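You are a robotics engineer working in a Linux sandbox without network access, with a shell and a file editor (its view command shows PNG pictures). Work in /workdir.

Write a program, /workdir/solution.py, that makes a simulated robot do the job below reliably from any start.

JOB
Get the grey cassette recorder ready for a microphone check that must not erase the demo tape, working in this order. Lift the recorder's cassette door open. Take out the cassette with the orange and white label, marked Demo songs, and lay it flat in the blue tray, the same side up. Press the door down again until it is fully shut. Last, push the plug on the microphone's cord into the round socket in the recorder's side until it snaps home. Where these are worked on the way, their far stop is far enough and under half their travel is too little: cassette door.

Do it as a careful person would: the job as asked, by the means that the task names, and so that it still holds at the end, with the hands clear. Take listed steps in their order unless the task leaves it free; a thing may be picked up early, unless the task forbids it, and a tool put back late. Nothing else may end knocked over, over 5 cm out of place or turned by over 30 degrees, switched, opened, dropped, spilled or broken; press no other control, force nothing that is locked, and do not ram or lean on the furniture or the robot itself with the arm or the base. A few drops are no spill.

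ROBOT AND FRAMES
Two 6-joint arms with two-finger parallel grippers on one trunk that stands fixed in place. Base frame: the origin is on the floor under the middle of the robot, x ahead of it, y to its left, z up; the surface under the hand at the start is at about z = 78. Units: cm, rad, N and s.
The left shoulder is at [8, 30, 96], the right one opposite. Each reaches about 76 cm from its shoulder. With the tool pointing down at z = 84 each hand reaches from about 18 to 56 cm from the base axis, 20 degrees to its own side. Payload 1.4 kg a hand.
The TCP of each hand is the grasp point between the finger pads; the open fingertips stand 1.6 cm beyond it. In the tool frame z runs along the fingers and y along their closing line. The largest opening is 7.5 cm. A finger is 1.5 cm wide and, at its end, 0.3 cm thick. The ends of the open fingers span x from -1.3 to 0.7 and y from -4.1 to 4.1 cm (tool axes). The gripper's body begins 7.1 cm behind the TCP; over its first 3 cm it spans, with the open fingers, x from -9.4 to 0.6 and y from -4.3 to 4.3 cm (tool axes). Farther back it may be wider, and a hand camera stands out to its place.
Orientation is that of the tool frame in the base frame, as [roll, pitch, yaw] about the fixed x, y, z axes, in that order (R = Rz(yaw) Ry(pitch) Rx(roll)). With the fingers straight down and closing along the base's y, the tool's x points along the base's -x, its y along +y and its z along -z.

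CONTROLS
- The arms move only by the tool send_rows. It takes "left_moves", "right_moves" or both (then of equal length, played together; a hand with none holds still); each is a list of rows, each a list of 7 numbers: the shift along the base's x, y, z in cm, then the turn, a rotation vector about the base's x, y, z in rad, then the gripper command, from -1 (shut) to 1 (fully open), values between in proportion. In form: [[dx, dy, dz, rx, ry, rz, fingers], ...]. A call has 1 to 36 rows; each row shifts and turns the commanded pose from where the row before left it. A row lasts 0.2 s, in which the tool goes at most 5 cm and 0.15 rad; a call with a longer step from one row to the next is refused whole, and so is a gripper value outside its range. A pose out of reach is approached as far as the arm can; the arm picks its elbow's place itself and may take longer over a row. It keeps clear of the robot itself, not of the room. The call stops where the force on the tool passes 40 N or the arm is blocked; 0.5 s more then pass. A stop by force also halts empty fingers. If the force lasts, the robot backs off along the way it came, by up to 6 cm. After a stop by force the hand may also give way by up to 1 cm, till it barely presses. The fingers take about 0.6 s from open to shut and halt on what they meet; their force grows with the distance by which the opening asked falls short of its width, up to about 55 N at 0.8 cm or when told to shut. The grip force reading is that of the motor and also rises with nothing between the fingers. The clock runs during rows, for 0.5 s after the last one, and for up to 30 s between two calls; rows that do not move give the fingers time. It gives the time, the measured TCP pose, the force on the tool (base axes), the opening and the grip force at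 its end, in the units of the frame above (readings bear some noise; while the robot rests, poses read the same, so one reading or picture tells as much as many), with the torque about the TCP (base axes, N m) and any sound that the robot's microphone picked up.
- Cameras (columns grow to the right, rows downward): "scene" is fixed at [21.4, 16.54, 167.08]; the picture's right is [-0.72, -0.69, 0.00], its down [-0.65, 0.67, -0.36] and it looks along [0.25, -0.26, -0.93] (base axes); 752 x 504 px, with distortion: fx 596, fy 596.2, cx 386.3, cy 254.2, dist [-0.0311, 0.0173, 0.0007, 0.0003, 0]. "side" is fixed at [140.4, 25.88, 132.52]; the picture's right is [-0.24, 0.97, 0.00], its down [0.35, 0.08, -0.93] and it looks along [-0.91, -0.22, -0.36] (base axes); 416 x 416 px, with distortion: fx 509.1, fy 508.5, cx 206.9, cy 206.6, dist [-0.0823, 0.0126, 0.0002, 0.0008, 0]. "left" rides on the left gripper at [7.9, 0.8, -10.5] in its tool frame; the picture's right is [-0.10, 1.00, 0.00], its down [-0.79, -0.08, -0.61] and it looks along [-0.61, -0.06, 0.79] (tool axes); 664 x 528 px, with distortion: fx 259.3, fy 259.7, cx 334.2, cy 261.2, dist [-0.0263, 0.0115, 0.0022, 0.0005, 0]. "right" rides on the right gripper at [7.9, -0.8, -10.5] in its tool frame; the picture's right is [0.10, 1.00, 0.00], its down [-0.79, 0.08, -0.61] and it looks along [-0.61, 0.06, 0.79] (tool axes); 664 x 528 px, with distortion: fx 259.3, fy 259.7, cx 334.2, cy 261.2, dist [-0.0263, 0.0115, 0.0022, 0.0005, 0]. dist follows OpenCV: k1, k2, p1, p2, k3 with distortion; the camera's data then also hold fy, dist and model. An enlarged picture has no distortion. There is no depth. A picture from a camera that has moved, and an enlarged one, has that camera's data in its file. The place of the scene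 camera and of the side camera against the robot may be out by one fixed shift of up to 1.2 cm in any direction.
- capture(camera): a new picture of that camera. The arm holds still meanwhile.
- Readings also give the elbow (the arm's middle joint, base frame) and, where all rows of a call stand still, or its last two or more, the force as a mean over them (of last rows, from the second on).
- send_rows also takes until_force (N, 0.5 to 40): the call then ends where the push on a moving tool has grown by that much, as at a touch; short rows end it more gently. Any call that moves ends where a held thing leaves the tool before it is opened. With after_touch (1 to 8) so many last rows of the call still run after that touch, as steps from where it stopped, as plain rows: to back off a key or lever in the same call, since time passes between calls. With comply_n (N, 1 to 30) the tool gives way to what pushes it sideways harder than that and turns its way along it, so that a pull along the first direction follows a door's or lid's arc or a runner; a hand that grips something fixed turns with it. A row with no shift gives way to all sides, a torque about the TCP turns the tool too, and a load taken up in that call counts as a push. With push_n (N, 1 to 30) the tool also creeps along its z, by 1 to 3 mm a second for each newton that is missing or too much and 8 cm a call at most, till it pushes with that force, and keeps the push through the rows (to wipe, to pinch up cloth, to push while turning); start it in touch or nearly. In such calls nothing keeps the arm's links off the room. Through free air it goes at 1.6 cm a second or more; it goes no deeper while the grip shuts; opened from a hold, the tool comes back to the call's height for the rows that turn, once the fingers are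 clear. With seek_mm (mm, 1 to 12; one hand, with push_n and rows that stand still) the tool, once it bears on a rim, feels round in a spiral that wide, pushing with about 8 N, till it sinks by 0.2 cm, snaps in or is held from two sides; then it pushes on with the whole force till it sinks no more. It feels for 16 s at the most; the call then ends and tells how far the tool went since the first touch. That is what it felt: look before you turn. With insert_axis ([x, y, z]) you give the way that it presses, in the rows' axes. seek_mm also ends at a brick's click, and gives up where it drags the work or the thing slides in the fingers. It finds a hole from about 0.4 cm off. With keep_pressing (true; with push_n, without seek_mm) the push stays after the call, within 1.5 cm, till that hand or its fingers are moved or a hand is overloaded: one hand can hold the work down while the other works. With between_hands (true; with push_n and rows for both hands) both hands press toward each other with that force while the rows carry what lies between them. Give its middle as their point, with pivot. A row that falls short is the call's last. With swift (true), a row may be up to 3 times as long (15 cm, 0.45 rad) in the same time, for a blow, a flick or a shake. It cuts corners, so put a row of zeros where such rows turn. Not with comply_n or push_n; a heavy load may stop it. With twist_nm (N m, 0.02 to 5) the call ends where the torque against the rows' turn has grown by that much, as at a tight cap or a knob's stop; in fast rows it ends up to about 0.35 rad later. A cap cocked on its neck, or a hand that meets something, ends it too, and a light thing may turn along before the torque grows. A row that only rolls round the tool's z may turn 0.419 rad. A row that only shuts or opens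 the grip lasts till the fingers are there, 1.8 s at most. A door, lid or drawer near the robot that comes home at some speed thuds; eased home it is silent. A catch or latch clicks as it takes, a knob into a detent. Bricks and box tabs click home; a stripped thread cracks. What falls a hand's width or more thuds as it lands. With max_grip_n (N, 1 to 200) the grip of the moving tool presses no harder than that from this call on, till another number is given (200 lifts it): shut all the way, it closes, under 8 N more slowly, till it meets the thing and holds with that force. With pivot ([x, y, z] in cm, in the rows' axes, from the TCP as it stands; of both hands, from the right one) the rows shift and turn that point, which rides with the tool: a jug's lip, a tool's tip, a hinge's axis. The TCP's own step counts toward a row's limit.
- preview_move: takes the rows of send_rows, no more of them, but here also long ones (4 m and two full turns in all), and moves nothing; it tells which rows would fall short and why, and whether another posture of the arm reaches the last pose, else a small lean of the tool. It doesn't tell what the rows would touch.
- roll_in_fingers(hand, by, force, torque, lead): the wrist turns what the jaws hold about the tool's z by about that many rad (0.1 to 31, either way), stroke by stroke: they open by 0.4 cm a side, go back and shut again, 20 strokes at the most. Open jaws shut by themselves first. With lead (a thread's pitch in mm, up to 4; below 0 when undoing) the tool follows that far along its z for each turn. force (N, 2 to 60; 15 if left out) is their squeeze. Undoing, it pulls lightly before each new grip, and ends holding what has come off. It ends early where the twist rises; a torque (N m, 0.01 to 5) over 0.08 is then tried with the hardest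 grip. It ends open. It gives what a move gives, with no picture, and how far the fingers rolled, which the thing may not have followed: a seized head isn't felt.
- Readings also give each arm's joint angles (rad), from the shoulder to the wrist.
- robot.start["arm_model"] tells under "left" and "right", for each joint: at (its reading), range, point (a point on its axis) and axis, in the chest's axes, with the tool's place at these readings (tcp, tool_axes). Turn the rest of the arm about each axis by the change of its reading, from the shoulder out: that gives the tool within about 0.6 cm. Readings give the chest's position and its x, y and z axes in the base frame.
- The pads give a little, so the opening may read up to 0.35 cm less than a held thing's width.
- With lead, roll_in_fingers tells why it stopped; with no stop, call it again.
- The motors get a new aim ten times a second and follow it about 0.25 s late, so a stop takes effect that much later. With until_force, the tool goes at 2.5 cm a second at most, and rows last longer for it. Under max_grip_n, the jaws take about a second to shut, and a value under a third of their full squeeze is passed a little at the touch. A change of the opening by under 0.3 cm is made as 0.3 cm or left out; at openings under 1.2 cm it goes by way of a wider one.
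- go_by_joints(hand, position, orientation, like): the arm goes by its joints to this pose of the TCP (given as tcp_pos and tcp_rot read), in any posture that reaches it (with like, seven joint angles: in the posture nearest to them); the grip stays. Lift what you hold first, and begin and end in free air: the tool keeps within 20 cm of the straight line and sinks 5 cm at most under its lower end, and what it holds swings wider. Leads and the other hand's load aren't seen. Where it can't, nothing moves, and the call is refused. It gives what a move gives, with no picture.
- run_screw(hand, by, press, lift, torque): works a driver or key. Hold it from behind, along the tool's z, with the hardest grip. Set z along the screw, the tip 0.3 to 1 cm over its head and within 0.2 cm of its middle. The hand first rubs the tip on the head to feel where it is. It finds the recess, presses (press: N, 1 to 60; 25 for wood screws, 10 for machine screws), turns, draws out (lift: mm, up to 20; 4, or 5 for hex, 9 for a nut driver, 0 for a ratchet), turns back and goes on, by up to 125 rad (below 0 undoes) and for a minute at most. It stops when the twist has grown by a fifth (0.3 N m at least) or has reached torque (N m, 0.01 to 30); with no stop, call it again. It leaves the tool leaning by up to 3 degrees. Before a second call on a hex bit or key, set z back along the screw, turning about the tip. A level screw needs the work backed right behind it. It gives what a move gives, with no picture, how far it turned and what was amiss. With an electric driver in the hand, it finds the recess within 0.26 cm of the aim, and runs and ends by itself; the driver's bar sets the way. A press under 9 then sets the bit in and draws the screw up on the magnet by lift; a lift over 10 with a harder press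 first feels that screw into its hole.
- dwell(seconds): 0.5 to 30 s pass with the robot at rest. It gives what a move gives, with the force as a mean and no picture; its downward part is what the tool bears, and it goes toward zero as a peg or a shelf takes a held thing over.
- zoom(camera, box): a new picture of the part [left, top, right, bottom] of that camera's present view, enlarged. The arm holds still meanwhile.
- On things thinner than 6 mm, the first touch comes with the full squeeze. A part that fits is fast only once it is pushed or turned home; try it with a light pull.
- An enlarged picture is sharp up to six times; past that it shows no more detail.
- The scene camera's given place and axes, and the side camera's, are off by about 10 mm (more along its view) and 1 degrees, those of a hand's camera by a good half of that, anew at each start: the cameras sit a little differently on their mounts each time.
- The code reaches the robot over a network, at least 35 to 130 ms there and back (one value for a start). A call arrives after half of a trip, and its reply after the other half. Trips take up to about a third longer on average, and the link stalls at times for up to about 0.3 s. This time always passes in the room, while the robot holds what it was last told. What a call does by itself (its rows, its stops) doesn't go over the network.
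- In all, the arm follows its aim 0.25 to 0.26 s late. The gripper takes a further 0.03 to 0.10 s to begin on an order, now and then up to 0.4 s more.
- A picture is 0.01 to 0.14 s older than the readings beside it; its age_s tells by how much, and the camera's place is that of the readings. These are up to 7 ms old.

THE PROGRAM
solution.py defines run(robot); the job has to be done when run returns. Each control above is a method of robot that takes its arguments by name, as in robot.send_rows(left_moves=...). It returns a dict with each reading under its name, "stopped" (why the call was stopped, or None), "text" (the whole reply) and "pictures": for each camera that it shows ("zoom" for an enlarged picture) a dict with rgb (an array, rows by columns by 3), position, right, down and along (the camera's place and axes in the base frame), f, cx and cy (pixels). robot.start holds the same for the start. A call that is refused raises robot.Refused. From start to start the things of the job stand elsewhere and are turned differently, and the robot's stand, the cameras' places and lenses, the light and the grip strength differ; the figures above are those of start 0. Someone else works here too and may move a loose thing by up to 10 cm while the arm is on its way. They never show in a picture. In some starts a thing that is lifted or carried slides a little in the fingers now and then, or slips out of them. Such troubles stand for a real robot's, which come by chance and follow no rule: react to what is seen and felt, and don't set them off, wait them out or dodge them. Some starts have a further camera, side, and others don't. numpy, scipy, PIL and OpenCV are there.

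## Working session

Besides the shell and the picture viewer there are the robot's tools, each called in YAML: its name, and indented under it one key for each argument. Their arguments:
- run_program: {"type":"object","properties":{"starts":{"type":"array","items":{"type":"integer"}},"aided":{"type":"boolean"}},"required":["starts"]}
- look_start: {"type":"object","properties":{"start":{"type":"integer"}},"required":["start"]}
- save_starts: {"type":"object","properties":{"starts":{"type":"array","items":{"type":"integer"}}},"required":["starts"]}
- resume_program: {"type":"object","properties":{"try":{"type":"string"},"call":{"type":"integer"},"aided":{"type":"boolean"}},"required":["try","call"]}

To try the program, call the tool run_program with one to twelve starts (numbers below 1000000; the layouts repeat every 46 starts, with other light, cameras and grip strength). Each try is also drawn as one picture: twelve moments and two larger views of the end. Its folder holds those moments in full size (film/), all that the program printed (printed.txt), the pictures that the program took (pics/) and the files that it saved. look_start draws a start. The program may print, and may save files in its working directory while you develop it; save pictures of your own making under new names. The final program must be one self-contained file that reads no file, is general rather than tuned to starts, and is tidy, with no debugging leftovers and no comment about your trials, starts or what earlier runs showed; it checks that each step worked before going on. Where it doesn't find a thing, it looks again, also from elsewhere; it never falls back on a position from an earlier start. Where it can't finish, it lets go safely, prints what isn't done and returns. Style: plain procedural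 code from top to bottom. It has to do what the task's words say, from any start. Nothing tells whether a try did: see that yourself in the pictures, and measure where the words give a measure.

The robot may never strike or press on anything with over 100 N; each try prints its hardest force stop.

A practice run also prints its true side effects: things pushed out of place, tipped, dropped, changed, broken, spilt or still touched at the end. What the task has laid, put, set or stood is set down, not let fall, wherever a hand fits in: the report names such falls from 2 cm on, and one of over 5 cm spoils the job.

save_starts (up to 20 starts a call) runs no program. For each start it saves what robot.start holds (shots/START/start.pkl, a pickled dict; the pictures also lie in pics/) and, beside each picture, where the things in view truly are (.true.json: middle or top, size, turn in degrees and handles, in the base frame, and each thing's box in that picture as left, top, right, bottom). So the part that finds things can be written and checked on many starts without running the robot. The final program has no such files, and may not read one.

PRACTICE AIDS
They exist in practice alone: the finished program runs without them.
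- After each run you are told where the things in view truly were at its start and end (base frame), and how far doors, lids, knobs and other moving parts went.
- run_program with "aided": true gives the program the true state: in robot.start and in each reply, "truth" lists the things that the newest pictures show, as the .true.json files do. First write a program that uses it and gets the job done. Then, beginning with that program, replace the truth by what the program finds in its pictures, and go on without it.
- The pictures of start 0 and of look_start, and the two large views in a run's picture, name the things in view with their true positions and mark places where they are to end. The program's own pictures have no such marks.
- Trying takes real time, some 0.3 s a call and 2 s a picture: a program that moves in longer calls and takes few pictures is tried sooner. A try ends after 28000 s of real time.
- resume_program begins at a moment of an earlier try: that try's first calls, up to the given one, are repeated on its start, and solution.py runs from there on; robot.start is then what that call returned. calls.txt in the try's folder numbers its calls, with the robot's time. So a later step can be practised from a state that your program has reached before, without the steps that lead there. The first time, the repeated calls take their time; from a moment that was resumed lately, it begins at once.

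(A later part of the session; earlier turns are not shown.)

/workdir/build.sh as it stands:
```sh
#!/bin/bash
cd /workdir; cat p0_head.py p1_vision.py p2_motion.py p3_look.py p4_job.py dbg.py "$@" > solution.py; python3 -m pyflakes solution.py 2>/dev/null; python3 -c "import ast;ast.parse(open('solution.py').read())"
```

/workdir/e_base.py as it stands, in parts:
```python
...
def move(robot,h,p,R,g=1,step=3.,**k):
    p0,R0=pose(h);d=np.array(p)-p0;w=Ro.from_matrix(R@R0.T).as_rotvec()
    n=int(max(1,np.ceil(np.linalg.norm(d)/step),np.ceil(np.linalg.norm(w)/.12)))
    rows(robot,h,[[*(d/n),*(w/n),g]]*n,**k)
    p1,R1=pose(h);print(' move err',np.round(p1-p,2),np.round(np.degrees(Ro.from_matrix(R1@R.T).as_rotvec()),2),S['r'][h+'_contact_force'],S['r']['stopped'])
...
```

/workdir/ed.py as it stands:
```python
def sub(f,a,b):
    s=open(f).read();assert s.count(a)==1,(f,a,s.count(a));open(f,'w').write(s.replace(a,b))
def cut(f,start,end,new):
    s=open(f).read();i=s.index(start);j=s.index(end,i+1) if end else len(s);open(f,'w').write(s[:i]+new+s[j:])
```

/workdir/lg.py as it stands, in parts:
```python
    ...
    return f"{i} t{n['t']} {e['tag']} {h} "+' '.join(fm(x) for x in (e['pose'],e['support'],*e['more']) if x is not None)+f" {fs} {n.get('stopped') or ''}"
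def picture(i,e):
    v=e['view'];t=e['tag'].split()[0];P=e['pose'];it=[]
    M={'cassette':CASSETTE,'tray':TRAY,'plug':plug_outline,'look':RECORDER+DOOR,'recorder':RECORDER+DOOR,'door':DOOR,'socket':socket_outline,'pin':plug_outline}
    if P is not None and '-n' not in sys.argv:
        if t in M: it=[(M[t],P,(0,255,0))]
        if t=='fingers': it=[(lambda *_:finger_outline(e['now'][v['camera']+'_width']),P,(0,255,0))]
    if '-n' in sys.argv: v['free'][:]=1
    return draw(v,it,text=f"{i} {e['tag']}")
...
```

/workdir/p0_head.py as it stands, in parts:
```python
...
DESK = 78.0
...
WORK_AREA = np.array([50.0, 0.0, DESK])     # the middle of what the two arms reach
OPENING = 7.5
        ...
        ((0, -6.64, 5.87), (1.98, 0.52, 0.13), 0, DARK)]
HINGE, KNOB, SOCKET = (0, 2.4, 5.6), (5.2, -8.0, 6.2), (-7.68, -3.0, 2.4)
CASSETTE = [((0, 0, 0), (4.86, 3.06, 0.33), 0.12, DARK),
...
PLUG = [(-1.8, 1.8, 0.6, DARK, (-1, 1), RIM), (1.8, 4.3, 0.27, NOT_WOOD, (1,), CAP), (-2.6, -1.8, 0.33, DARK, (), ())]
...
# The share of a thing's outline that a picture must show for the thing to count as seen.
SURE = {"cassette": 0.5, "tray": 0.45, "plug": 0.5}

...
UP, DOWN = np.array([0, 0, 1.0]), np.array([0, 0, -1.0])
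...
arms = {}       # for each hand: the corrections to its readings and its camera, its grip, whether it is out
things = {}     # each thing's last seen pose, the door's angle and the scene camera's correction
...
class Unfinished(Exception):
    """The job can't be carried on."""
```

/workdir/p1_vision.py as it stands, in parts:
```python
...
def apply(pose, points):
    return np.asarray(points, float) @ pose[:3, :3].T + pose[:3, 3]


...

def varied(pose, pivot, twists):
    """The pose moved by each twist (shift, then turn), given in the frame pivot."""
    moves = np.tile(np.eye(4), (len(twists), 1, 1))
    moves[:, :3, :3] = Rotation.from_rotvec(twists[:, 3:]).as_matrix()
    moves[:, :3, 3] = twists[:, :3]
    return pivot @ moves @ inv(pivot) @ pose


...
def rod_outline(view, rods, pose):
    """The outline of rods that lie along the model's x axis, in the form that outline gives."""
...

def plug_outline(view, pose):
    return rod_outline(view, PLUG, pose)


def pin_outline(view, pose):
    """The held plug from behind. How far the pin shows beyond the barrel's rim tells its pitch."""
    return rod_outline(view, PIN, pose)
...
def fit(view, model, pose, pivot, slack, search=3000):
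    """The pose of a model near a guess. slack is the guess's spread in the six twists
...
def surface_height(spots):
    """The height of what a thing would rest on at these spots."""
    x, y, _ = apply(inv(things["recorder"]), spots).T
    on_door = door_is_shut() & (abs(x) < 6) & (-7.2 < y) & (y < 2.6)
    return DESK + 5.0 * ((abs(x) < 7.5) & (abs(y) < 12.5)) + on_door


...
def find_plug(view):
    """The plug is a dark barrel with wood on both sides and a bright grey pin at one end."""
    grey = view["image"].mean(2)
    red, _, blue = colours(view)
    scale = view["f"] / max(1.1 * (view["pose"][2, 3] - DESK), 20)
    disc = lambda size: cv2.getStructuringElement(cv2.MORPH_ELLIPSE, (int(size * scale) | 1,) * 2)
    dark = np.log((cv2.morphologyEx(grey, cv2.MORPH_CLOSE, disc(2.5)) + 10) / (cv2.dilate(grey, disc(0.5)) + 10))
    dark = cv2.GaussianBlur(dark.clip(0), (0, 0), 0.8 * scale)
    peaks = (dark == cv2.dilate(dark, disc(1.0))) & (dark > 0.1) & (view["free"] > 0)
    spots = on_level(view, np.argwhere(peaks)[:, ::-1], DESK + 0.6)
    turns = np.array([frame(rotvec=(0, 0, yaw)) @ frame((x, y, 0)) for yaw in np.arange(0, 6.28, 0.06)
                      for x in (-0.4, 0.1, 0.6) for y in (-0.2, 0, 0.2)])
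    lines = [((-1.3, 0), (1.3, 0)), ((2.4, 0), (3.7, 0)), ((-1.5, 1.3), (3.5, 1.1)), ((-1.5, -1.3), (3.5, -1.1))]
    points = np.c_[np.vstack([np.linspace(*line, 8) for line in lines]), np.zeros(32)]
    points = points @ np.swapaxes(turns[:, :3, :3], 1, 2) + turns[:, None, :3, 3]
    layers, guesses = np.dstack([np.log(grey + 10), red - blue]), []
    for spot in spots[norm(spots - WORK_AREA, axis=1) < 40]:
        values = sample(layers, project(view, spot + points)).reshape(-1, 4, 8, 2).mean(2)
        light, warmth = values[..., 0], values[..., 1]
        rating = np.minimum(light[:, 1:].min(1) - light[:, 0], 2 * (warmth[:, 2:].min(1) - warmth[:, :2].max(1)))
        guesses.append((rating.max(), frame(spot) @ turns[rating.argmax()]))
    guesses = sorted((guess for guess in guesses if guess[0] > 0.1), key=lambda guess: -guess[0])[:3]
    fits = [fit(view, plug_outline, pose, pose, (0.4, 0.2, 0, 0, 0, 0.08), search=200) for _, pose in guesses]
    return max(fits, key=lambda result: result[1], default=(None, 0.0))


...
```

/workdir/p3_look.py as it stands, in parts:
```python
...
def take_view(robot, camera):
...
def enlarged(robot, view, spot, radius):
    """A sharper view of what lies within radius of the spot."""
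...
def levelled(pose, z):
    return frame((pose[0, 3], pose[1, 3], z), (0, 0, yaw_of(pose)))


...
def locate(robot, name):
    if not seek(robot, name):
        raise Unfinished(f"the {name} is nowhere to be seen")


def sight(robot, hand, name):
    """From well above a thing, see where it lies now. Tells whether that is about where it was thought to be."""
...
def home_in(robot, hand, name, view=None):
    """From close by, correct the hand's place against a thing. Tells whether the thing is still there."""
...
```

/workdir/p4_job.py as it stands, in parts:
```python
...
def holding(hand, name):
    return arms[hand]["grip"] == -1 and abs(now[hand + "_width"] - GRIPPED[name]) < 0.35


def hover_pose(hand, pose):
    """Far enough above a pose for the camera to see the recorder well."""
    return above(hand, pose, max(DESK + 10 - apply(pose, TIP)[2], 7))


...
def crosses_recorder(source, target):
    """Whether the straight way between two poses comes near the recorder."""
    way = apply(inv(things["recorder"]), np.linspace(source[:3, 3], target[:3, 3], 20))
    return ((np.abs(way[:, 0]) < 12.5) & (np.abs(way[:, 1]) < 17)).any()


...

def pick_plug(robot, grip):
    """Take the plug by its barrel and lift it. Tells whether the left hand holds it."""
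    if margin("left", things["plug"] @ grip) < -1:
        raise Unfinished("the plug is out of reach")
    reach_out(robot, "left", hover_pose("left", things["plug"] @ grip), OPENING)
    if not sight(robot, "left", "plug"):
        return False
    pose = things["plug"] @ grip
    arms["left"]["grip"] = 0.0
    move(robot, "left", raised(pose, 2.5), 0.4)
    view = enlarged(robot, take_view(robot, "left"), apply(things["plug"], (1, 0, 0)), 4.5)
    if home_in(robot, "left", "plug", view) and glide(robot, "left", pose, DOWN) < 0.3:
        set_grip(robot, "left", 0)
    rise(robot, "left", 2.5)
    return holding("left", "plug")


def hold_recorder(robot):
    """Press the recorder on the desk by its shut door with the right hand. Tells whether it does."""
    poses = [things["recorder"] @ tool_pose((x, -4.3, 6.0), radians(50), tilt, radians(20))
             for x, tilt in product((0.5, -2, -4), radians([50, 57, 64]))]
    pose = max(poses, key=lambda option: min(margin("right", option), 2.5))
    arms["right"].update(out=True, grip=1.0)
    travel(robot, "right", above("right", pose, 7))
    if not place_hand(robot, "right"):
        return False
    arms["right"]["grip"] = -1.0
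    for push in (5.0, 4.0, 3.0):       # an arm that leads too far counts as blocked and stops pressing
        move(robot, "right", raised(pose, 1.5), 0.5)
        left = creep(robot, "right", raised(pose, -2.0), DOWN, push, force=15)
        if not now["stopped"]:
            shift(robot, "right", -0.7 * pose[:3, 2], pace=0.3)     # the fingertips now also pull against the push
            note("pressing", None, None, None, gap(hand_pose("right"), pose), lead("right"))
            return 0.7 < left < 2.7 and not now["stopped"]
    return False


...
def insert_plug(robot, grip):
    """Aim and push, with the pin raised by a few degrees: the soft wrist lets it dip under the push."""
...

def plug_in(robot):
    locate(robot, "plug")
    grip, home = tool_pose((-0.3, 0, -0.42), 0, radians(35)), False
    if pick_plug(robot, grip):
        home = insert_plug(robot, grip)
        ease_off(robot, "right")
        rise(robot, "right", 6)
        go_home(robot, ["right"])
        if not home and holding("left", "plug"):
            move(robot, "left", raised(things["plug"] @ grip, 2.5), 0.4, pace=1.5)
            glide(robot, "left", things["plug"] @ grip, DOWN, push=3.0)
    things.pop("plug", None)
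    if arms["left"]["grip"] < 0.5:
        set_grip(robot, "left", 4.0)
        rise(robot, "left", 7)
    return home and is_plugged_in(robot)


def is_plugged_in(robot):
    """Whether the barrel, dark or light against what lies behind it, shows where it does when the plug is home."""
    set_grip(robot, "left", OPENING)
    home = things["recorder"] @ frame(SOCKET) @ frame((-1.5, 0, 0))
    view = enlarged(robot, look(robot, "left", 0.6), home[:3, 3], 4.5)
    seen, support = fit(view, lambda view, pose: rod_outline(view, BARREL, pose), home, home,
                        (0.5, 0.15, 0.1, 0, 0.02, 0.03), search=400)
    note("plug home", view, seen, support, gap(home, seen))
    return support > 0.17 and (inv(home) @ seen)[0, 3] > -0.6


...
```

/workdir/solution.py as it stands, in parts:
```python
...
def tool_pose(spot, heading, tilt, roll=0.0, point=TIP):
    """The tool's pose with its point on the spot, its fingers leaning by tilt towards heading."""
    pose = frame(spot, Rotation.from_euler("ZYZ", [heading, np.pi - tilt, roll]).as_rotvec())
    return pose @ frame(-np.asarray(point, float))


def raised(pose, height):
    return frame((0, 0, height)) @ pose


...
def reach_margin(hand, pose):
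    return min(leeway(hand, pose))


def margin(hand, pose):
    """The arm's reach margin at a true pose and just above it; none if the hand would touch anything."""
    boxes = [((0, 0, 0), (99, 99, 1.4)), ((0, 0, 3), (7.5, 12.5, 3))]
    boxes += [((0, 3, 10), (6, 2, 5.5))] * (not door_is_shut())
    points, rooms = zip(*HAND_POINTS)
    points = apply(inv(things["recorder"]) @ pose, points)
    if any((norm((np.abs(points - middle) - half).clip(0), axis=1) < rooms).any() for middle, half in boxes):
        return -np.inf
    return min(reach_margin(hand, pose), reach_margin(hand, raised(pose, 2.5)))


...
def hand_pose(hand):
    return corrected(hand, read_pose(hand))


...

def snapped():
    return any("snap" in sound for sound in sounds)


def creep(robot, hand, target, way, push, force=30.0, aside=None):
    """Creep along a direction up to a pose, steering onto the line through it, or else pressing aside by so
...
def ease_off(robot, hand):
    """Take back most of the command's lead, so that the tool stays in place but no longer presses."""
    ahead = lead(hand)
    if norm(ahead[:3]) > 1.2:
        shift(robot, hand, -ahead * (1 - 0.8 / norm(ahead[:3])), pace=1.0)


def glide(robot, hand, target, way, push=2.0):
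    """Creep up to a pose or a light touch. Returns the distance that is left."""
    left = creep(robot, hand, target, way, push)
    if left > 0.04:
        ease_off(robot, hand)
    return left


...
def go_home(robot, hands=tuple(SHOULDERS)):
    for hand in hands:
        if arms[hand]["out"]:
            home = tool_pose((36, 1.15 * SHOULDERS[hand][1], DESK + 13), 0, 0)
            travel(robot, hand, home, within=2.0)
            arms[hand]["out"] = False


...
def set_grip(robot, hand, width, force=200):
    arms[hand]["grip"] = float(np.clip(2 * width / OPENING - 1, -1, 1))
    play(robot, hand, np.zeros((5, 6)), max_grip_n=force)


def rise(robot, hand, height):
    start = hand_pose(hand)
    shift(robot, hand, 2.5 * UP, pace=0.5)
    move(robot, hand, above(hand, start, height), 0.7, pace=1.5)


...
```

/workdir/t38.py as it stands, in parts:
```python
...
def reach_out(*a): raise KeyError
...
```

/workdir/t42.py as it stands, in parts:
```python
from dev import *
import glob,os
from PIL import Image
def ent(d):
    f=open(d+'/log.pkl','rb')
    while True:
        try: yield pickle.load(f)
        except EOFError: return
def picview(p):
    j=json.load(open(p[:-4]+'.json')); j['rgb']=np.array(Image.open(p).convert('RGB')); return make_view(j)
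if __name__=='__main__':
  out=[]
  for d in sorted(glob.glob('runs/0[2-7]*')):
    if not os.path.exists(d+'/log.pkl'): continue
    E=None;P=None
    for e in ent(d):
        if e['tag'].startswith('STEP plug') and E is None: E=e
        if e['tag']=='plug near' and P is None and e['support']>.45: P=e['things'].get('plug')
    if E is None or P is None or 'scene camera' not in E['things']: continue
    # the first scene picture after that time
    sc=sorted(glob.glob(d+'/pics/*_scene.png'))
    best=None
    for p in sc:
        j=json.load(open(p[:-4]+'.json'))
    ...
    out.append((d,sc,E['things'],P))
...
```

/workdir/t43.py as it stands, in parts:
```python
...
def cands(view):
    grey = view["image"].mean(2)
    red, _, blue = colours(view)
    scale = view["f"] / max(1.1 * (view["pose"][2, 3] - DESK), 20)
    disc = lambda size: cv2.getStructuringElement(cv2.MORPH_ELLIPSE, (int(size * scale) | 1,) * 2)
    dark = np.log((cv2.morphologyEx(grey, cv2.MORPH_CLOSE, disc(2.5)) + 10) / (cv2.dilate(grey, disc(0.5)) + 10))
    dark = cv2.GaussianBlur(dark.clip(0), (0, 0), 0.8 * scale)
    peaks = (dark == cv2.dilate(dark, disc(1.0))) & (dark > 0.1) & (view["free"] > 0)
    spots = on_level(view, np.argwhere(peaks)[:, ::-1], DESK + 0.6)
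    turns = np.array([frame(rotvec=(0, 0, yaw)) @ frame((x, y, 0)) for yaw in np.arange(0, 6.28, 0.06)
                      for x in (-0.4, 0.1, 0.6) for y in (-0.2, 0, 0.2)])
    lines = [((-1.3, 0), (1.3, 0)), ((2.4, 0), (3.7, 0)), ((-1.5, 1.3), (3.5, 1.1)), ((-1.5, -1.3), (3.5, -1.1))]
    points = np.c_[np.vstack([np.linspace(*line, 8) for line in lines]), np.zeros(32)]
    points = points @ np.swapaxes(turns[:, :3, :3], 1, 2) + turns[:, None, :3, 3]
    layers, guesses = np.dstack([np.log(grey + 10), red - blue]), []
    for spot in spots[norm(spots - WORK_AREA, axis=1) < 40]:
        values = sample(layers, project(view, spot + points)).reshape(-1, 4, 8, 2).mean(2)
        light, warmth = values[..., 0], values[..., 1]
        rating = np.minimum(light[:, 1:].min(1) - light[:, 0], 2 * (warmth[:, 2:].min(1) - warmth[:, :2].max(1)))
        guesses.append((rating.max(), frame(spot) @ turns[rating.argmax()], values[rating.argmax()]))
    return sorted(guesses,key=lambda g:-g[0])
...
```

```bash
cd /workdir && cat > e70.py <<'E'
from ed import *
sub('p1_vision.py','''def varied(pose, pivot, twists):''','''def over(name, points, half):
    """Which of the points lie over a thing, within half of its middle along its x and y."""
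    return (np.abs(apply(inv(things[name]), points)[:, :2]) < half).all(1)


def varied(pose, pivot, twists):''')
sub('p1_vision.py','''def plug_outline(view, pose):
    return rod_outline(view, PLUG, pose)
''','''def plug_outline(view, pose):
    """The plug on the desk, less what the recorder covers."""
    edges = rod_outline(view, PLUG, pose)
    shown = ~over("recorder", apply(pose, edges[0]), BODY)
    return [column[shown] for column in edges]
''')
sub('p1_vision.py','''    return DESK + 5.0 * ((abs(x) < 7.5) & (abs(y) < 12.5)) + on_door''','''    return DESK + 5.0 * over("recorder", spots, BODY) + on_door''')
sub('p1_vision.py','''    for spot in spots[norm(spots - WORK_AREA, axis=1) < 40]:
''','''    bare = ~over("recorder", spots, BODY) & ~over("tray", spots, (7.7, 5.5))
    for spot in spots[bare & (norm(spots - WORK_AREA, axis=1) < 40)]:
''')
sub('p1_vision.py','''key=lambda guess: -guess[0])[:3]''','''key=lambda guess: -guess[0])[:4]''')
sub('p0_head.py','''HINGE, KNOB, SOCKET =''','''BODY = (7.5, 12.5)      # half the recorder's footprint
HINGE, KNOB, SOCKET =''')
sub('p2_motion.py','''((0, 0, 3), (7.5, 12.5, 3))]''','''((0, 0, 3), (*BODY, 3))]''')
sub('p2_motion.py','''def snapped():
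    return any("snap" in sound for sound in sounds)
''','''def snapped():
    """Whether the plug was heard to snap in, and not to pop out since."""
    story = " ".join(sounds)
    return story.rfind("snap") > story.rfind("pop")
''')
sub('p4_job.py','''    way = apply(inv(things["recorder"]), np.linspace(source[:3, 3], target[:3, 3], 20))
    return ((np.abs(way[:, 0]) < 12.5) & (np.abs(way[:, 1]) < 17)).any()
''','''    return over("recorder", np.linspace(source[:3, 3], target[:3, 3], 20), np.add(BODY, (5, 4.5))).any()
''')
cut('p4_job.py','def pick_plug(robot, grip):','def hold_recorder','''def pick_plug(robot, grip):
    """Take the plug by its barrel and lift it. Tells whether the left hand holds it."""
    if margin("left", things["plug"] @ grip) < -1:
        del things["plug"]
        return False
    reach_out(robot, "left", hover_pose("left", things["plug"] @ grip), OPENING)
    if not sight(robot, "left", "plug") or margin("left", things["plug"] @ grip) < -1:
        return False
    pose = things["plug"] @ grip
    arms["left"]["grip"] = 0.0
    move(robot, "left", raised(pose, 2.5), 0.4)
    view = enlarged(robot, take_view(robot, "left"), apply(things["plug"], (1, 0, 0)), 4.5)
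    if home_in(robot, "left", "plug", view) and glide(robot, "left", pose, DOWN) < 0.3:
        set_grip(robot, "left", 0)
    rise(robot, "left", 2.5)
    return holding("left", "plug")


''')
cut('p4_job.py','def plug_in(robot):','def is_plugged_in','''def plug_in(robot):
    locate(robot, "plug")
    grip = tool_pose((-0.3, 0, -0.42), 0, radians(35))
    if not pick_plug(robot, grip):
        return False
    home = insert_plug(robot, grip)
    if not home and holding("left", "plug"):
        move(robot, "left", raised(things["plug"] @ grip, 2.5), 0.4, pace=1.5)
        glide(robot, "left", things["plug"] @ grip, DOWN, push=3.0)
    things["plug"] = levelled(hand_pose("left") @ inv(grip), DESK + 0.6)     # where it lies unless the socket holds it
    set_grip(robot, "left", 4.0)
    ease_off(robot, "right")
    rise(robot, "right", 6)
    go_home(robot, ["right"])
    rise(robot, "left", 7)
    return home and is_plugged_in(robot)


''')
E
cat ed.py; python3 e70.py && ./build.sh && sed -n '/^def pick_plug/,/^def hold_recorder/p;/^def plug_in/,/^def is_plugged/p' p4_job.py | head -50; cat mkres.py; python3 t43.py
```

```text
def sub(f,a,b):
    s=open(f).read();assert s.count(a)==1,(f,a,s.count(a));open(f,'w').write(s.replace(a,b))
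def cut(f,start,end,new):
    s=open(f).read();i=s.index(start);j=s.index(end,i+1) if end else len(s);open(f,'w').write(s[:i]+new+s[j:])
def pick_plug(robot, grip):
    """Take the plug by its barrel and lift it. Tells whether the left hand holds it."""
    if margin("left", things["plug"] @ grip) < -1:
        del things["plug"]
        return False
    reach_out(robot, "left", hover_pose("left", things["plug"] @ grip), OPENING)
    if not sight(robot, "left", "plug") or margin("left", things["plug"] @ grip) < -1:
        return False
    pose = things["plug"] @ grip
    arms["left"]["grip"] = 0.0
    move(robot, "left", raised(pose, 2.5), 0.4)
    view = enlarged(robot, take_view(robot, "left"), apply(things["plug"], (1, 0, 0)), 4.5)
    if home_in(robot, "left", "plug", view) and glide(robot, "left", pose, DOWN) < 0.3:
        set_grip(robot, "left", 0)
    rise(robot, "left", 2.5)
    return holding("left", "plug")


def hold_recorder(robot):
def plug_in(robot):
    locate(robot, "plug")
    grip = tool_pose((-0.3, 0, -0.42), 0, radians(35))
    if not pick_plug(robot, grip):
        return False
    home = insert_plug(robot, grip)
    if not home and holding("left", "plug"):
        move(robot, "left", raised(things["plug"] @ grip, 2.5), 0.4, pace=1.5)
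        glide(robot, "left", things["plug"] @ grip, DOWN, push=3.0)
    things["plug"] = levelled(hand_pose("left") @ inv(grip), DESK + 0.6)     # where it lies unless the socket holds it
    set_grip(robot, "left", 4.0)
    ease_off(robot, "right")
    rise(robot, "right", 6)
    go_home(robot, ["right"])
    rise(robot, "left", 7)
    return home and is_plugged_in(robot)


def is_plugged_in(robot):
# python3 mkres.py RUN idx "code": driver that restores my state at log entry idx; prints the call number
from lg import *
import base64,os
e=entries(sys.argv[1])[int(sys.argv[2])]
st=base64.b64encode(pickle.dumps((e['arms'],e['things']))).decode()
body=sys.argv[3].replace(';;','\n    ')
open('er.py','w').write(f'''

def run(robot):
    import base64
    now.update(robot.start);a,t=pickle.loads(base64.b64decode("{st}"));arms.update(a);[x.setdefault('command',read_pose(k)) for k,x in arms.items()];things.update({{"failed picks":0}});things.update(t)
    {body}
''')
os.system('./build.sh er.py')
d=sorted(glob.glob(f'runs/{sys.argv[1]}*'))[0]
c=[l.split() for l in open(d+'/calls.txt') if l[0].isdigit() and 'send_rows' in l]
print(d,[x[0] for x in c if abs(float(x[1])-e['now']['t'])<.11])
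028_start19/pics/737_scene.png BAD 0.63 rank [19] rating 0.15 others [0.41, 0.38, 0.34, 0.34, 0.32] [0.52, 0.63, 0.54, 0.5]
031_start19/pics/393_scene.png BAD 0.38 rank [15] rating 0.15 others [0.37, 0.35, 0.33, 0.31, 0.25] [0.44, 0.48, 0.45, 0.44]
031_start20/pics/714_scene.png BAD 0.67 rank [0] rating 0.60 others [0.47, 0.4, 0.37, 0.27] [0.67, 0.5, 0.48, 0.5]
035_start20/pics/835_scene.png BAD 0.67 rank [0] rating 0.62 others [0.49, 0.39, 0.37] [0.67, 0.66, 0.5, 0.5]
069_start26/pics/561_scene.png BAD 0.70 rank [0] rating 0.77 others [0.52, 0.48, 0.48, 0.47] [0.7, 0.51, 0.49, 0.45]
069_start33/pics/556_scene.png BAD 0.67 rank [0] rating 0.74 others [0.62, 0.52, 0.51, 0.5] [0.67, 0.55, 0.44, 0.39]
069_start34/pics/595_scene.png BAD 0.67 rank [0] rating 0.69 others [0.61, 0.57, 0.31, 0.27] [0.67, 0.44, 0.43, 0.43]
071_start66/pics/402_scene.png BAD 0.60 rank [] None others [0.6, 0.44, 0.44, 0.41, 0.39] [0.46, 0.32, 0.41, 0.4]
```

```bash
cd /workdir && cat > e71.py <<'E'
from ed import *
sub('p1_vision.py','''    fits = [fit(view, plug_outline, pose, pose, (0.4, 0.2, 0, 0, 0, 0.08), search=200) for _, pose in guesses]
''','''    whole = lambda view, pose: rod_outline(view, PLUG, pose)
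    fits = [fit(view, whole, pose, pose, (0.4, 0.2, 0, 0, 0, 0.08), search=200) for _, pose in guesses]
''')
sub('p4_job.py','''        set_grip(robot, "left", 0)
    rise(robot, "left", 2.5)
    return holding("left", "plug")
''','''        set_grip(robot, "left", 0)
        rise(robot, "left", 2.5)
        if holding("left", "plug"):
            return True
        set_grip(robot, "left", 4.0)
    del things["plug"]
    rise(robot, "left", 7)
    return False
''')
cut('p4_job.py','def plug_in(robot):','def is_plugged_in','''def plug_in(robot):
    locate(robot, "plug")
    grip = tool_pose((-0.3, 0, -0.42), 0, radians(35))
    if not pick_plug(robot, grip):
        return False
    start = things.pop("plug") @ grip
    home = insert_plug(robot, grip)
    if not home and holding("left", "plug"):
        move(robot, "left", raised(start, 2.5), 0.4, pace=1.5)
        glide(robot, "left", start, DOWN, push=3.0)
    below = levelled(hand_pose("left") @ inv(grip), DESK + 0.6)
    set_grip(robot, "left", 4.0)
    ease_off(robot, "right")
    rise(robot, "right", 6)
    go_home(robot, ["right"])
    rise(robot, "left", 7)
    if not snapped():
        things["plug"] = below      # a further attempt looks first where the plug was let go
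    return home and is_plugged_in(robot)


''')
E
python3 e71.py && python3 mkres.py 071_start66 85 'things["plug"]=levelled(things["recorder"]@frame(SOCKET)@frame((-1.3,0,0)),DESK+.6);;for k in range(4):;;    note("STEP plug");;    r=plug_in(robot);print(r);;    if r: break;;    survey_recorder(robot);;let_go(robot)'; grep -n "359.8\|359.7\|359.6\|359.5" runs/071_start66/calls.txt
```

```text
runs/071_start66 ['360']
360:360 359.8 s send_rows
```

resume_program:
  try: "071_start66"
  call: 360

```text
start 66: the program crashed; ended at 405 s after 31 calls; force stops 0; side effects: none; picture: runs/072_start66/film.png
truly, at the start (base frame, cm): cassette door middle [69.0, 2.6, 83.8], turned to -0.0 degrees (shut 0.0, open 100.0); cassette tape middle [69.8, 2.8, 84.5], turned -9.0 degrees; blue battery tray middle [56.8, -17.1, 78.7], turned 48.0 degrees; microphone plug middle [52.2, 5.1, 78.6], turned -100.0 degrees; recorder microphone socket middle [61.5, 2.0, 80.4], turned -90.0 degrees; microphone cord middle [50.6, 24.4, 79.0]; microphone middle [63.6, 47.8, 79.9], turned 145.0 degrees; recorder record button middle [63.9, -5.6, 83.2], slid to -0.0 (shut 0.0, open 0.3); recorder play button middle [67.3, -5.6, 83.2], slid to -0.0 (shut 0.0, open 0.3); metronome catch middle [73.4, 43.4, 81.5], slid to 1.59 (shut 0.0, open 1.6); tempo weight middle [75.4, 41.7, 92.2], slid to 4.0 (shut 0.0, open 8.5); usb stick middle [75.6, -37.5, 78.4], turned 90.0 degrees; recorder mains cord middle [75.9, 19.1, 81.5]; usb stick middle [75.6, -41.0, 78.4], turned 90.0 degrees; metronome pendulum middle [75.3, 44.8, 82.1], turned to 16.8 degrees (shut -36.0, open 36.0); cassette recorder middle [69.0, 5.0, 80.5], turned 0.0 degrees
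truly, at the end (base frame, cm): cassette door middle [69.3, 2.6, 83.8], turned to -0.0 degrees (shut 0.0, open 100.0); cassette tape middle [57.0, -16.6, 78.8], turned 47.0 degrees; blue battery tray middle [56.5, -17.1, 78.7], turned 48.0 degrees; microphone plug middle [59.7, 1.2, 78.6], turned -85.0 degrees; recorder microphone socket middle [61.8, 2.0, 80.4], turned -90.0 degrees; recorder record button middle [64.3, -5.6, 83.2], slid to -0.0 (shut 0.0, open 0.3); recorder play button middle [67.7, -5.6, 83.2], slid to -0.0 (shut 0.0, open 0.3); microphone cord middle [56.8, 19.6, 78.4]; cassette recorder middle [69.3, 5.0, 80.5], turned 0.0 degrees; recorder rewind button middle [71.1, -5.6, 83.2], slid to -0.0 (shut 0.0, open 0.3); recorder volume knob middle [74.6, -2.9, 83.7], turned to 135.0 degrees (shut 0.0, open 270.0); recorder stop button middle [74.5, -5.5, 83.2], slid to -0.0 (shut 0.0, open 0.3); recorder mains cord middle [76.0, 19.2, 81.5]; usb stick middle [75.6, -37.5, 78.4], turned 90.0 degrees; usb stick middle [75.6, -41.0, 78.4], turned 90.0 degrees; rechargeable battery middle [79.0, -32.0, 78.7], turned -180.0 degrees
truly, parts that move: cassette door turns from 0 (shut) to 100 (open) degrees: -0 at the start, -0 to 97.4 on the way, -0 at the end; recorder record button slides from 0 (shut) to 3 (open) mm: -0 at the start, -0 to -0 on the way, -0 at the end; recorder play button slides from 0 (shut) to 3 (open) mm: -0 at the start, -0 to -0 on the way, -0 at the end; metronome catch slides from 0 (shut) to 16 (open) mm: 15.9 at the start, 15.9 to 15.9 on the way, 15.9 at the end; tempo weight slides from 0 (shut) to 85 (open) mm: 40 at the start, 40 to 40 on the way, 40 at the end; metronome pendulum turns from -36 (shut) to 36 (open) degrees: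 16.8 at the start, 16.8 to 16.8 on the way, 16.8 at the end; recorder rewind button slides from 0 (shut) to 3 (open) mm: -0 at the start, -0 to -0 on the way, -0 at the end; recorder volume knob turns from 0 (shut) to 270 (open) degrees: 135 at the start, 135 to 135 on the way, 135 at the end
False
Traceback (most recent call last):
  File "solution.py", line 1647, in run
    r=plug_in(robot);print(r)
  File "solution.py", line 1363, in plug_in
    locate(robot, "plug")
    ~~~~~~^^^^^^^^^^^^^^^
  File "solution.py", line 882, in locate
    raise Unfinished(f"the {name} is nowhere to be seen")
<run_path>.Unfinished: the plug is nowhere to be seen
```

```bash
cd /workdir && cat > e72.py <<'E'
from ed import *
sub('p4_job.py','''    if margin("left", things["plug"] @ grip) < -1:
        del things["plug"]
        return False
''','''    if reach_margin("left", things["plug"] @ grip) < -1:
        raise Unfinished("the plug is out of reach")
''')
E
python3 e72.py && python3 mkres.py 071_start66 85 'things["plug"]=levelled(things["recorder"]@frame(SOCKET)@frame((-0.4,0,0)),DESK+.6);;for k in range(3):;;    note("STEP plug");;    r="plug" in things and plug_in(robot);print(r);;    if r: break;;    survey_recorder(robot);;let_go(robot)'
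```

```text
runs/071_start66 ['360']
```

resume_program:
  try: "071_start66"
  call: 360

```text
start 66: the program ran to its end; ended at 387 s after 13 calls; force stops 0; side effects: none; picture: runs/073_start66/film.png
truly, at the start (base frame, cm): cassette door middle [69.0, 2.6, 83.8], turned to -0.0 degrees (shut 0.0, open 100.0); cassette tape middle [69.8, 2.8, 84.5], turned -9.0 degrees; blue battery tray middle [56.8, -17.1, 78.7], turned 48.0 degrees; microphone plug middle [52.2, 5.1, 78.6], turned -100.0 degrees; recorder microphone socket middle [61.5, 2.0, 80.4], turned -90.0 degrees; microphone cord middle [50.6, 24.4, 79.0]; microphone middle [63.6, 47.8, 79.9], turned 145.0 degrees; recorder record button middle [63.9, -5.6, 83.2], slid to -0.0 (shut 0.0, open 0.3); recorder play button middle [67.3, -5.6, 83.2], slid to -0.0 (shut 0.0, open 0.3); metronome catch middle [73.4, 43.4, 81.5], slid to 1.59 (shut 0.0, open 1.6); tempo weight middle [75.4, 41.7, 92.2], slid to 4.0 (shut 0.0, open 8.5); usb stick middle [75.6, -37.5, 78.4], turned 90.0 degrees; recorder mains cord middle [75.9, 19.1, 81.5]; usb stick middle [75.6, -41.0, 78.4], turned 90.0 degrees; metronome pendulum middle [75.3, 44.8, 82.1], turned to 16.8 degrees (shut -36.0, open 36.0); cassette recorder middle [69.0, 5.0, 80.5], turned 0.0 degrees
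truly, at the end (base frame, cm): cassette door middle [69.3, 2.6, 83.8], turned to -0.0 degrees (shut 0.0, open 100.0); cassette tape middle [57.0, -16.6, 78.8], turned 47.0 degrees; blue battery tray middle [56.5, -17.1, 78.7], turned 48.0 degrees; microphone plug middle [59.7, 1.2, 78.6], turned -85.0 degrees; recorder microphone socket middle [61.8, 2.0, 80.4], turned -90.0 degrees; microphone cord middle [56.8, 19.6, 78.4]; microphone middle [67.2, 45.0, 79.9], turned -92.0 degrees; metronome catch middle [73.4, 43.4, 81.5], slid to 1.59 (shut 0.0, open 1.6); tempo weight middle [75.4, 41.7, 92.2], slid to 4.0 (shut 0.0, open 8.5); recorder record button middle [64.3, -5.6, 83.2], slid to -0.0 (shut 0.0, open 0.3); usb stick middle [75.6, -37.5, 78.4], turned 90.0 degrees; metronome pendulum middle [75.3, 44.8, 82.1], turned to 16.8 degrees (shut -36.0, open 36.0); usb stick middle [75.6, -41.0, 78.4], turned 90.0 degrees; recorder play button middle [67.7, -5.6, 83.2], slid to -0.0 (shut 0.0, open 0.3); rechargeable battery middle [79.0, -32.0, 78.7], turned -180.0 degrees; rechargeable battery middle [79.0, -28.0, 78.7], turned -180.0 degrees
truly, parts that move: cassette door turns from 0 (shut) to 100 (open) degrees: -0 at the start, -0 to -0 on the way, -0 at the end; recorder record button slides from 0 (shut) to 3 (open) mm: -0 at the start, -0 to -0 on the way, -0 at the end; recorder play button slides from 0 (shut) to 3 (open) mm: -0 at the start, -0 to -0 on the way, -0 at the end; metronome catch slides from 0 (shut) to 16 (open) mm: 15.9 at the start, 15.9 to 15.9 on the way, 15.9 at the end; tempo weight slides from 0 (shut) to 85 (open) mm: 40 at the start, 40 to 40 on the way, 40 at the end; metronome pendulum turns from -36 (shut) to 36 (open)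 degrees: 16.8 at the start, 16.8 to 16.8 on the way, 16.8 at the end; recorder rewind button slides from 0 (shut) to 3 (open) mm: -0 at the start, -0 to -0 on the way, -0 at the end; recorder volume knob turns from 0 (shut) to 270 (open) degrees: 135 at the start, 135 to 135 on the way, 135 at the end
False
False
False
```

```bash
cd /workdir && python3 lg.py 073_start66 0:40 -t | cut -c1-220
```

```text
0 t359.8 STEP plug    
1 t364.0 look left [68.45  3.9  78.03] y-0.4 0.71 [ 0.25 -0.32 -0.22] [-0.7 -1.   0.2]  
2 t364.0 plug left [59.34 -0.29 78.6 ] y4.0 0.45  
3 t370.6 recorder scene [68.91  3.46 78.  ] y-0.3 0.73  
4 t370.6 STEP plug    
5 t370.6 recorder scene [68.91  3.46 78.  ] y-0.2 0.73  
6 t370.6 STEP plug    
7 t370.6 recorder scene [68.91  3.46 78.  ] y-0.2 0.72  
```

```bash
cd /workdir && python3 lg.py 073_start66 1 2
```

```text
Traceback (most recent call last):
  File "/workdir/lg.py", line 32, in <module>
    else: grid([picture(int(i),L[int(i)]) for i in a],2,'v/d.png')
                ~~~~~~~^^^^^^^^^^^^^^^^^^
  File "/workdir/lg.py", line 26, in picture
    return draw(v,it,text=f"{i} {e['tag']}")
  File "/workdir/dev.py", line 14, in draw
    e=parts(view,pose) if callable(parts) else outline(view,parts,pose,4)
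      ~~~~~^^^^^^^^^^^
  File "<string>", line 147, in plug_outline
  File "<string>", line 25, in over
KeyError: 'recorder'
```

View /workdir/v/d.png

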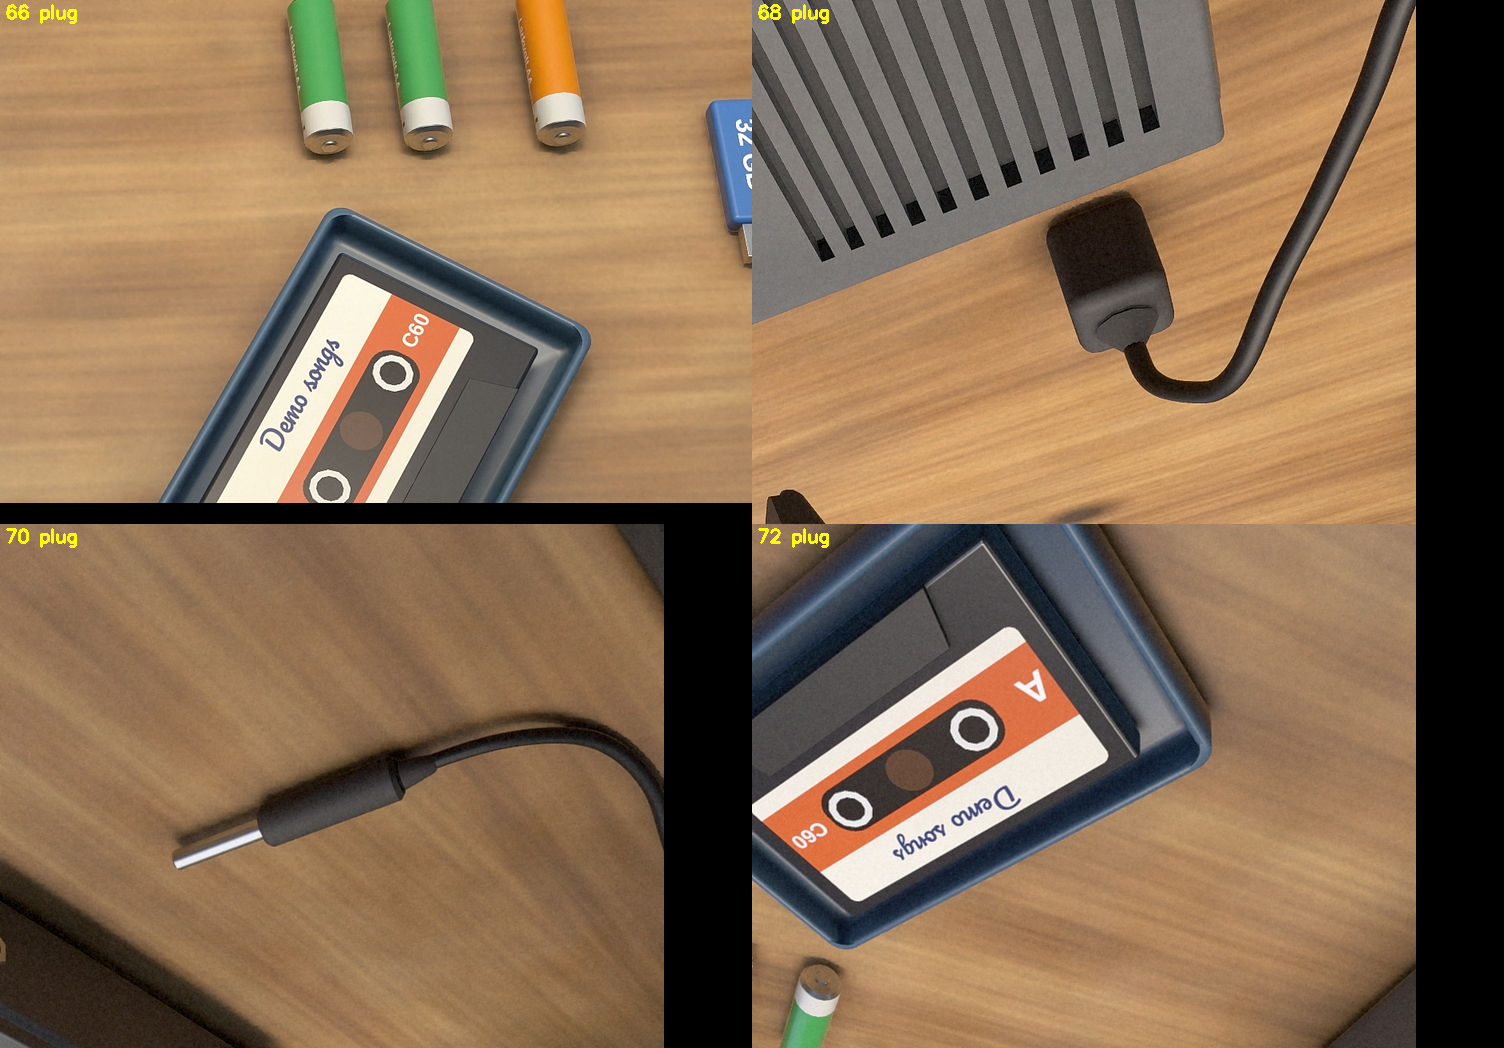

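```bash
cd /workdir && sed -n 10,34p lg.py | cut -c1-200 && sed -i 's/^def picture(i,e):/def picture(i,e):\n    things.update(e["things"])/' lg.py && python3 lg.py 073_start66 2 2 && python3 -c "
import cv2;i=cv2.imread('/workdir/v/d.png');cv2.imwrite('/workdir/v/d.png',i[:,:i.shape[1]//2])"
```

```text
    if isinstance(x,np.ndarray) and x.shape==(6,): return f'{x[:3]} {np.degrees(x[3:]).round(1)}'
    if isinstance(x,np.ndarray) and x.shape==(4,4): return f'{x[:3,3]} y{np.degrees(yaw_of(x)):.1f}'
    if isinstance(x,(float,np.floating)): return f'{x:.2f}'
    if isinstance(x,dict) and 'trace' in x: return x['by']+(' '+' '.join(f'{m*100:.0f}/{f:.0f}' for a,m,f in x['trace']) if '-t' in sys.argv else '')
    return str(x)
def line(i,e):
    n=e['now'];h=e.get('view',{}).get('camera','')
    fs=' '.join(f"{k[0]}:{n[k+'_width']:.2f}{n[k+'_contact_force']}" for k in('left','right') if '-f' in sys.argv)
    return f"{i} t{n['t']} {e['tag']} {h} "+' '.join(fm(x) for x in (e['pose'],e['support'],*e['more']) if x is not None)+f" {fs} {n.get('stopped') or ''}"
def picture(i,e):
    v=e['view'];t=e['tag'].split()[0];P=e['pose'];it=[]
    M={'cassette':CASSETTE,'tray':TRAY,'plug':plug_outline,'look':RECORDER+DOOR,'recorder':RECORDER+DOOR,'door':DOOR,'socket':socket_outline,'pin':plug_outline}
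    if P is not None and '-n' not in sys.argv:
        if t in M: it=[(M[t],P,(0,255,0))]
        if t=='fingers': it=[(lambda *_:finger_outline(e['now'][v['camera']+'_width']),P,(0,255,0))]
    if '-n' in sys.argv: v['free'][:]=1
    return draw(v,it,text=f"{i} {e['tag']}")
if __name__=='__main__':
    L=entries(sys.argv[1]);a=[x for x in sys.argv[2:] if x[0]!='-']
    if not a or ':' in a[0]:
        lo,hi=[int(x) if x else None for x in (a[0] if a else ':').split(':')]
        for i,e in list(enumerate(L))[lo:hi]: print(line(i,e))
    else: grid([picture(int(i),L[int(i)]) for i in a],2,'v/d.png')
```

View /workdir/v/d.png

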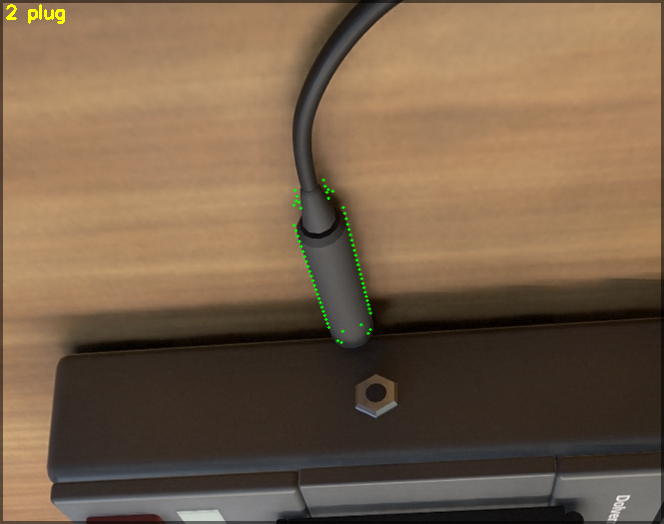

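```bash
cd /workdir && cat > t44.py <<'E'
from t42 import *
T=[];F=[]
for d in sorted(glob.glob('runs/0[2-7]*')):
    if not os.path.exists(d+'/log.pkl'): continue
    for i,e in enumerate(ent(d)):
        if e['tag']=='plug' and e['pose'] is not None and 'recorder' in e['things']:
            things.update(e['things'])
            p=apply(inv(things['recorder']),e['pose'][:3,3])
            true=norm(p[:2]-(-16.8,0.1))<2.5
            tray='tray' in e['things'] and over('tray',e['pose'][None,:3,3],(7.7,5.5))[0]
            if true: T.append((round(float(e['support']),2),e['view']['camera']))
            elif not tray and e['support']>.33: print(d[5:],i,e['view']['camera'],p[:2].round(1),'%.2f'%e['support'])
print(sorted(T)[:12],len(T))
E
python3 t44.py
```

```text
035_start20 56 left [-14.3  -0.5] 0.69
072_start66 2 left [-9.7 -3.8] 0.44
072_start66 5 scene [-7.1 29.7] 0.35
073_start66 2 left [-9.5 -3.8] 0.45
[(0.31, 'right'), (0.32, 'right'), (0.33, 'right'), (0.35, 'left'), (0.48, 'right'), (0.58, 'scene'), (0.61, 'left'), (0.61, 'scene'), (0.62, 'scene'), (0.63, 'scene'), (0.63, 'scene'), (0.64, 'scene')] 172
```

```bash
cd /workdir && sed -i 's/"plug": 0.5}/"plug": 0.4}/' p0_head.py && grep -n "^SURE" p0_head.py && python3 mkres.py 071_start66 85 'things["plug"]=levelled(things["recorder"]@frame(SOCKET)@frame((-0.4,0,0)),DESK+.6);;for k in range(3):;;    note("STEP plug");;    r="plug" in things and plug_in(robot);print(r);;    if r: break;;    survey_recorder(robot);;let_go(robot)'
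```

```text
65:SURE = {"cassette": 0.5, "tray": 0.45, "plug": 0.4}
runs/071_start66 ['360']
```

resume_program:
  try: "071_start66"
  call: 360

```text
start 66: the program ran to its end; ended at 396 s after 24 calls; force stops 0; side effects: none; picture: runs/074_start66/film.png
truly, at the start (base frame, cm): cassette door middle [69.0, 2.6, 83.8], turned to -0.0 degrees (shut 0.0, open 100.0); cassette tape middle [69.8, 2.8, 84.5], turned -9.0 degrees; blue battery tray middle [56.8, -17.1, 78.7], turned 48.0 degrees; microphone plug middle [52.2, 5.1, 78.6], turned -100.0 degrees; recorder microphone socket middle [61.5, 2.0, 80.4], turned -90.0 degrees; microphone cord middle [50.6, 24.4, 79.0]; microphone middle [63.6, 47.8, 79.9], turned 145.0 degrees; recorder record button middle [63.9, -5.6, 83.2], slid to -0.0 (shut 0.0, open 0.3); recorder play button middle [67.3, -5.6, 83.2], slid to -0.0 (shut 0.0, open 0.3); metronome catch middle [73.4, 43.4, 81.5], slid to 1.59 (shut 0.0, open 1.6); tempo weight middle [75.4, 41.7, 92.2], slid to 4.0 (shut 0.0, open 8.5); usb stick middle [75.6, -37.5, 78.4], turned 90.0 degrees; recorder mains cord middle [75.9, 19.1, 81.5]; usb stick middle [75.6, -41.0, 78.4], turned 90.0 degrees; metronome pendulum middle [75.3, 44.8, 82.1], turned to 16.8 degrees (shut -36.0, open 36.0); cassette recorder middle [69.0, 5.0, 80.5], turned 0.0 degrees
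truly, at the end (base frame, cm): cassette door middle [69.3, 2.6, 83.8], turned to -0.0 degrees (shut 0.0, open 100.0); cassette tape middle [57.0, -16.6, 78.8], turned 47.0 degrees; blue battery tray middle [56.5, -17.1, 78.7], turned 48.0 degrees; microphone plug middle [59.4, 1.3, 78.6], turned -85.0 degrees; recorder microphone socket middle [61.8, 2.0, 80.4], turned -90.0 degrees; microphone cord middle [56.7, 19.6, 78.4]; microphone middle [67.2, 45.0, 79.9], turned -92.0 degrees; metronome catch middle [73.4, 43.4, 81.5], slid to 1.59 (shut 0.0, open 1.6); tempo weight middle [75.4, 41.7, 92.2], slid to 4.0 (shut 0.0, open 8.5); recorder record button middle [64.3, -5.6, 83.2], slid to -0.0 (shut 0.0, open 0.3); usb stick middle [75.6, -37.5, 78.4], turned 90.0 degrees; usb stick middle [75.6, -41.0, 78.4], turned 90.0 degrees; metronome pendulum middle [75.3, 44.8, 82.1], turned to 16.8 degrees (shut -36.0, open 36.0); recorder play button middle [67.7, -5.6, 83.2], slid to -0.0 (shut 0.0, open 0.3); rechargeable battery middle [79.0, -32.0, 78.7], turned -180.0 degrees; rechargeable battery middle [79.0, -28.0, 78.7], turned -180.0 degrees
truly, parts that move: cassette door turns from 0 (shut) to 100 (open) degrees: -0 at the start, -0 to -0 on the way, -0 at the end; recorder record button slides from 0 (shut) to 3 (open) mm: -0 at the start, -0 to -0 on the way, -0 at the end; recorder play button slides from 0 (shut) to 3 (open) mm: -0 at the start, -0 to -0 on the way, -0 at the end; metronome catch slides from 0 (shut) to 16 (open) mm: 15.9 at the start, 15.9 to 15.9 on the way, 15.9 at the end; tempo weight slides from 0 (shut) to 85 (open) mm: 40 at the start, 40 to 40 on the way, 40 at the end; metronome pendulum turns from -36 (shut) to 36 (open)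 degrees: 16.8 at the start, 16.8 to 16.8 on the way, 16.8 at the end; recorder rewind button slides from 0 (shut) to 3 (open) mm: -0 at the start, -0 to -0 on the way, -0 at the end; recorder volume knob turns from 0 (shut) to 270 (open) degrees: 135 at the start, 135 to 135 on the way, 135 at the end
False
False
False
```

```bash
cd /workdir && python3 lg.py 074_start66 0:40 -t | cut -c1-220
```

```text
0 t359.8 STEP plug    
1 t364.0 look left [68.46  3.84 78.1 ] y-0.5 0.71 [ 0.29 -0.31 -0.25] [-0.6 -0.8  0.3]  
2 t364.0 plug left [59.64 -0.24 78.6 ] y4.3 0.45  
3 t372.7 MISS  left [ 2.98 -1.69  0.47] [-0.1 -0.5 -0.1]  
4 t372.7 plug near left [59.58 -0.22 78.6 ] y4.3 0.03 [ 0.06 -0.02  0.  ] [ 0.  0. -0.]  
5 t380.1 recorder scene [68.91  3.46 78.  ] y-0.2 0.73  
6 t380.1 STEP plug    
7 t380.1 recorder scene [68.91  3.46 78.  ] y-0.2 0.73  
8 t380.1 STEP plug    
9 t380.1 recorder scene [68.91  3.46 78.  ] y-0.2 0.73  
```

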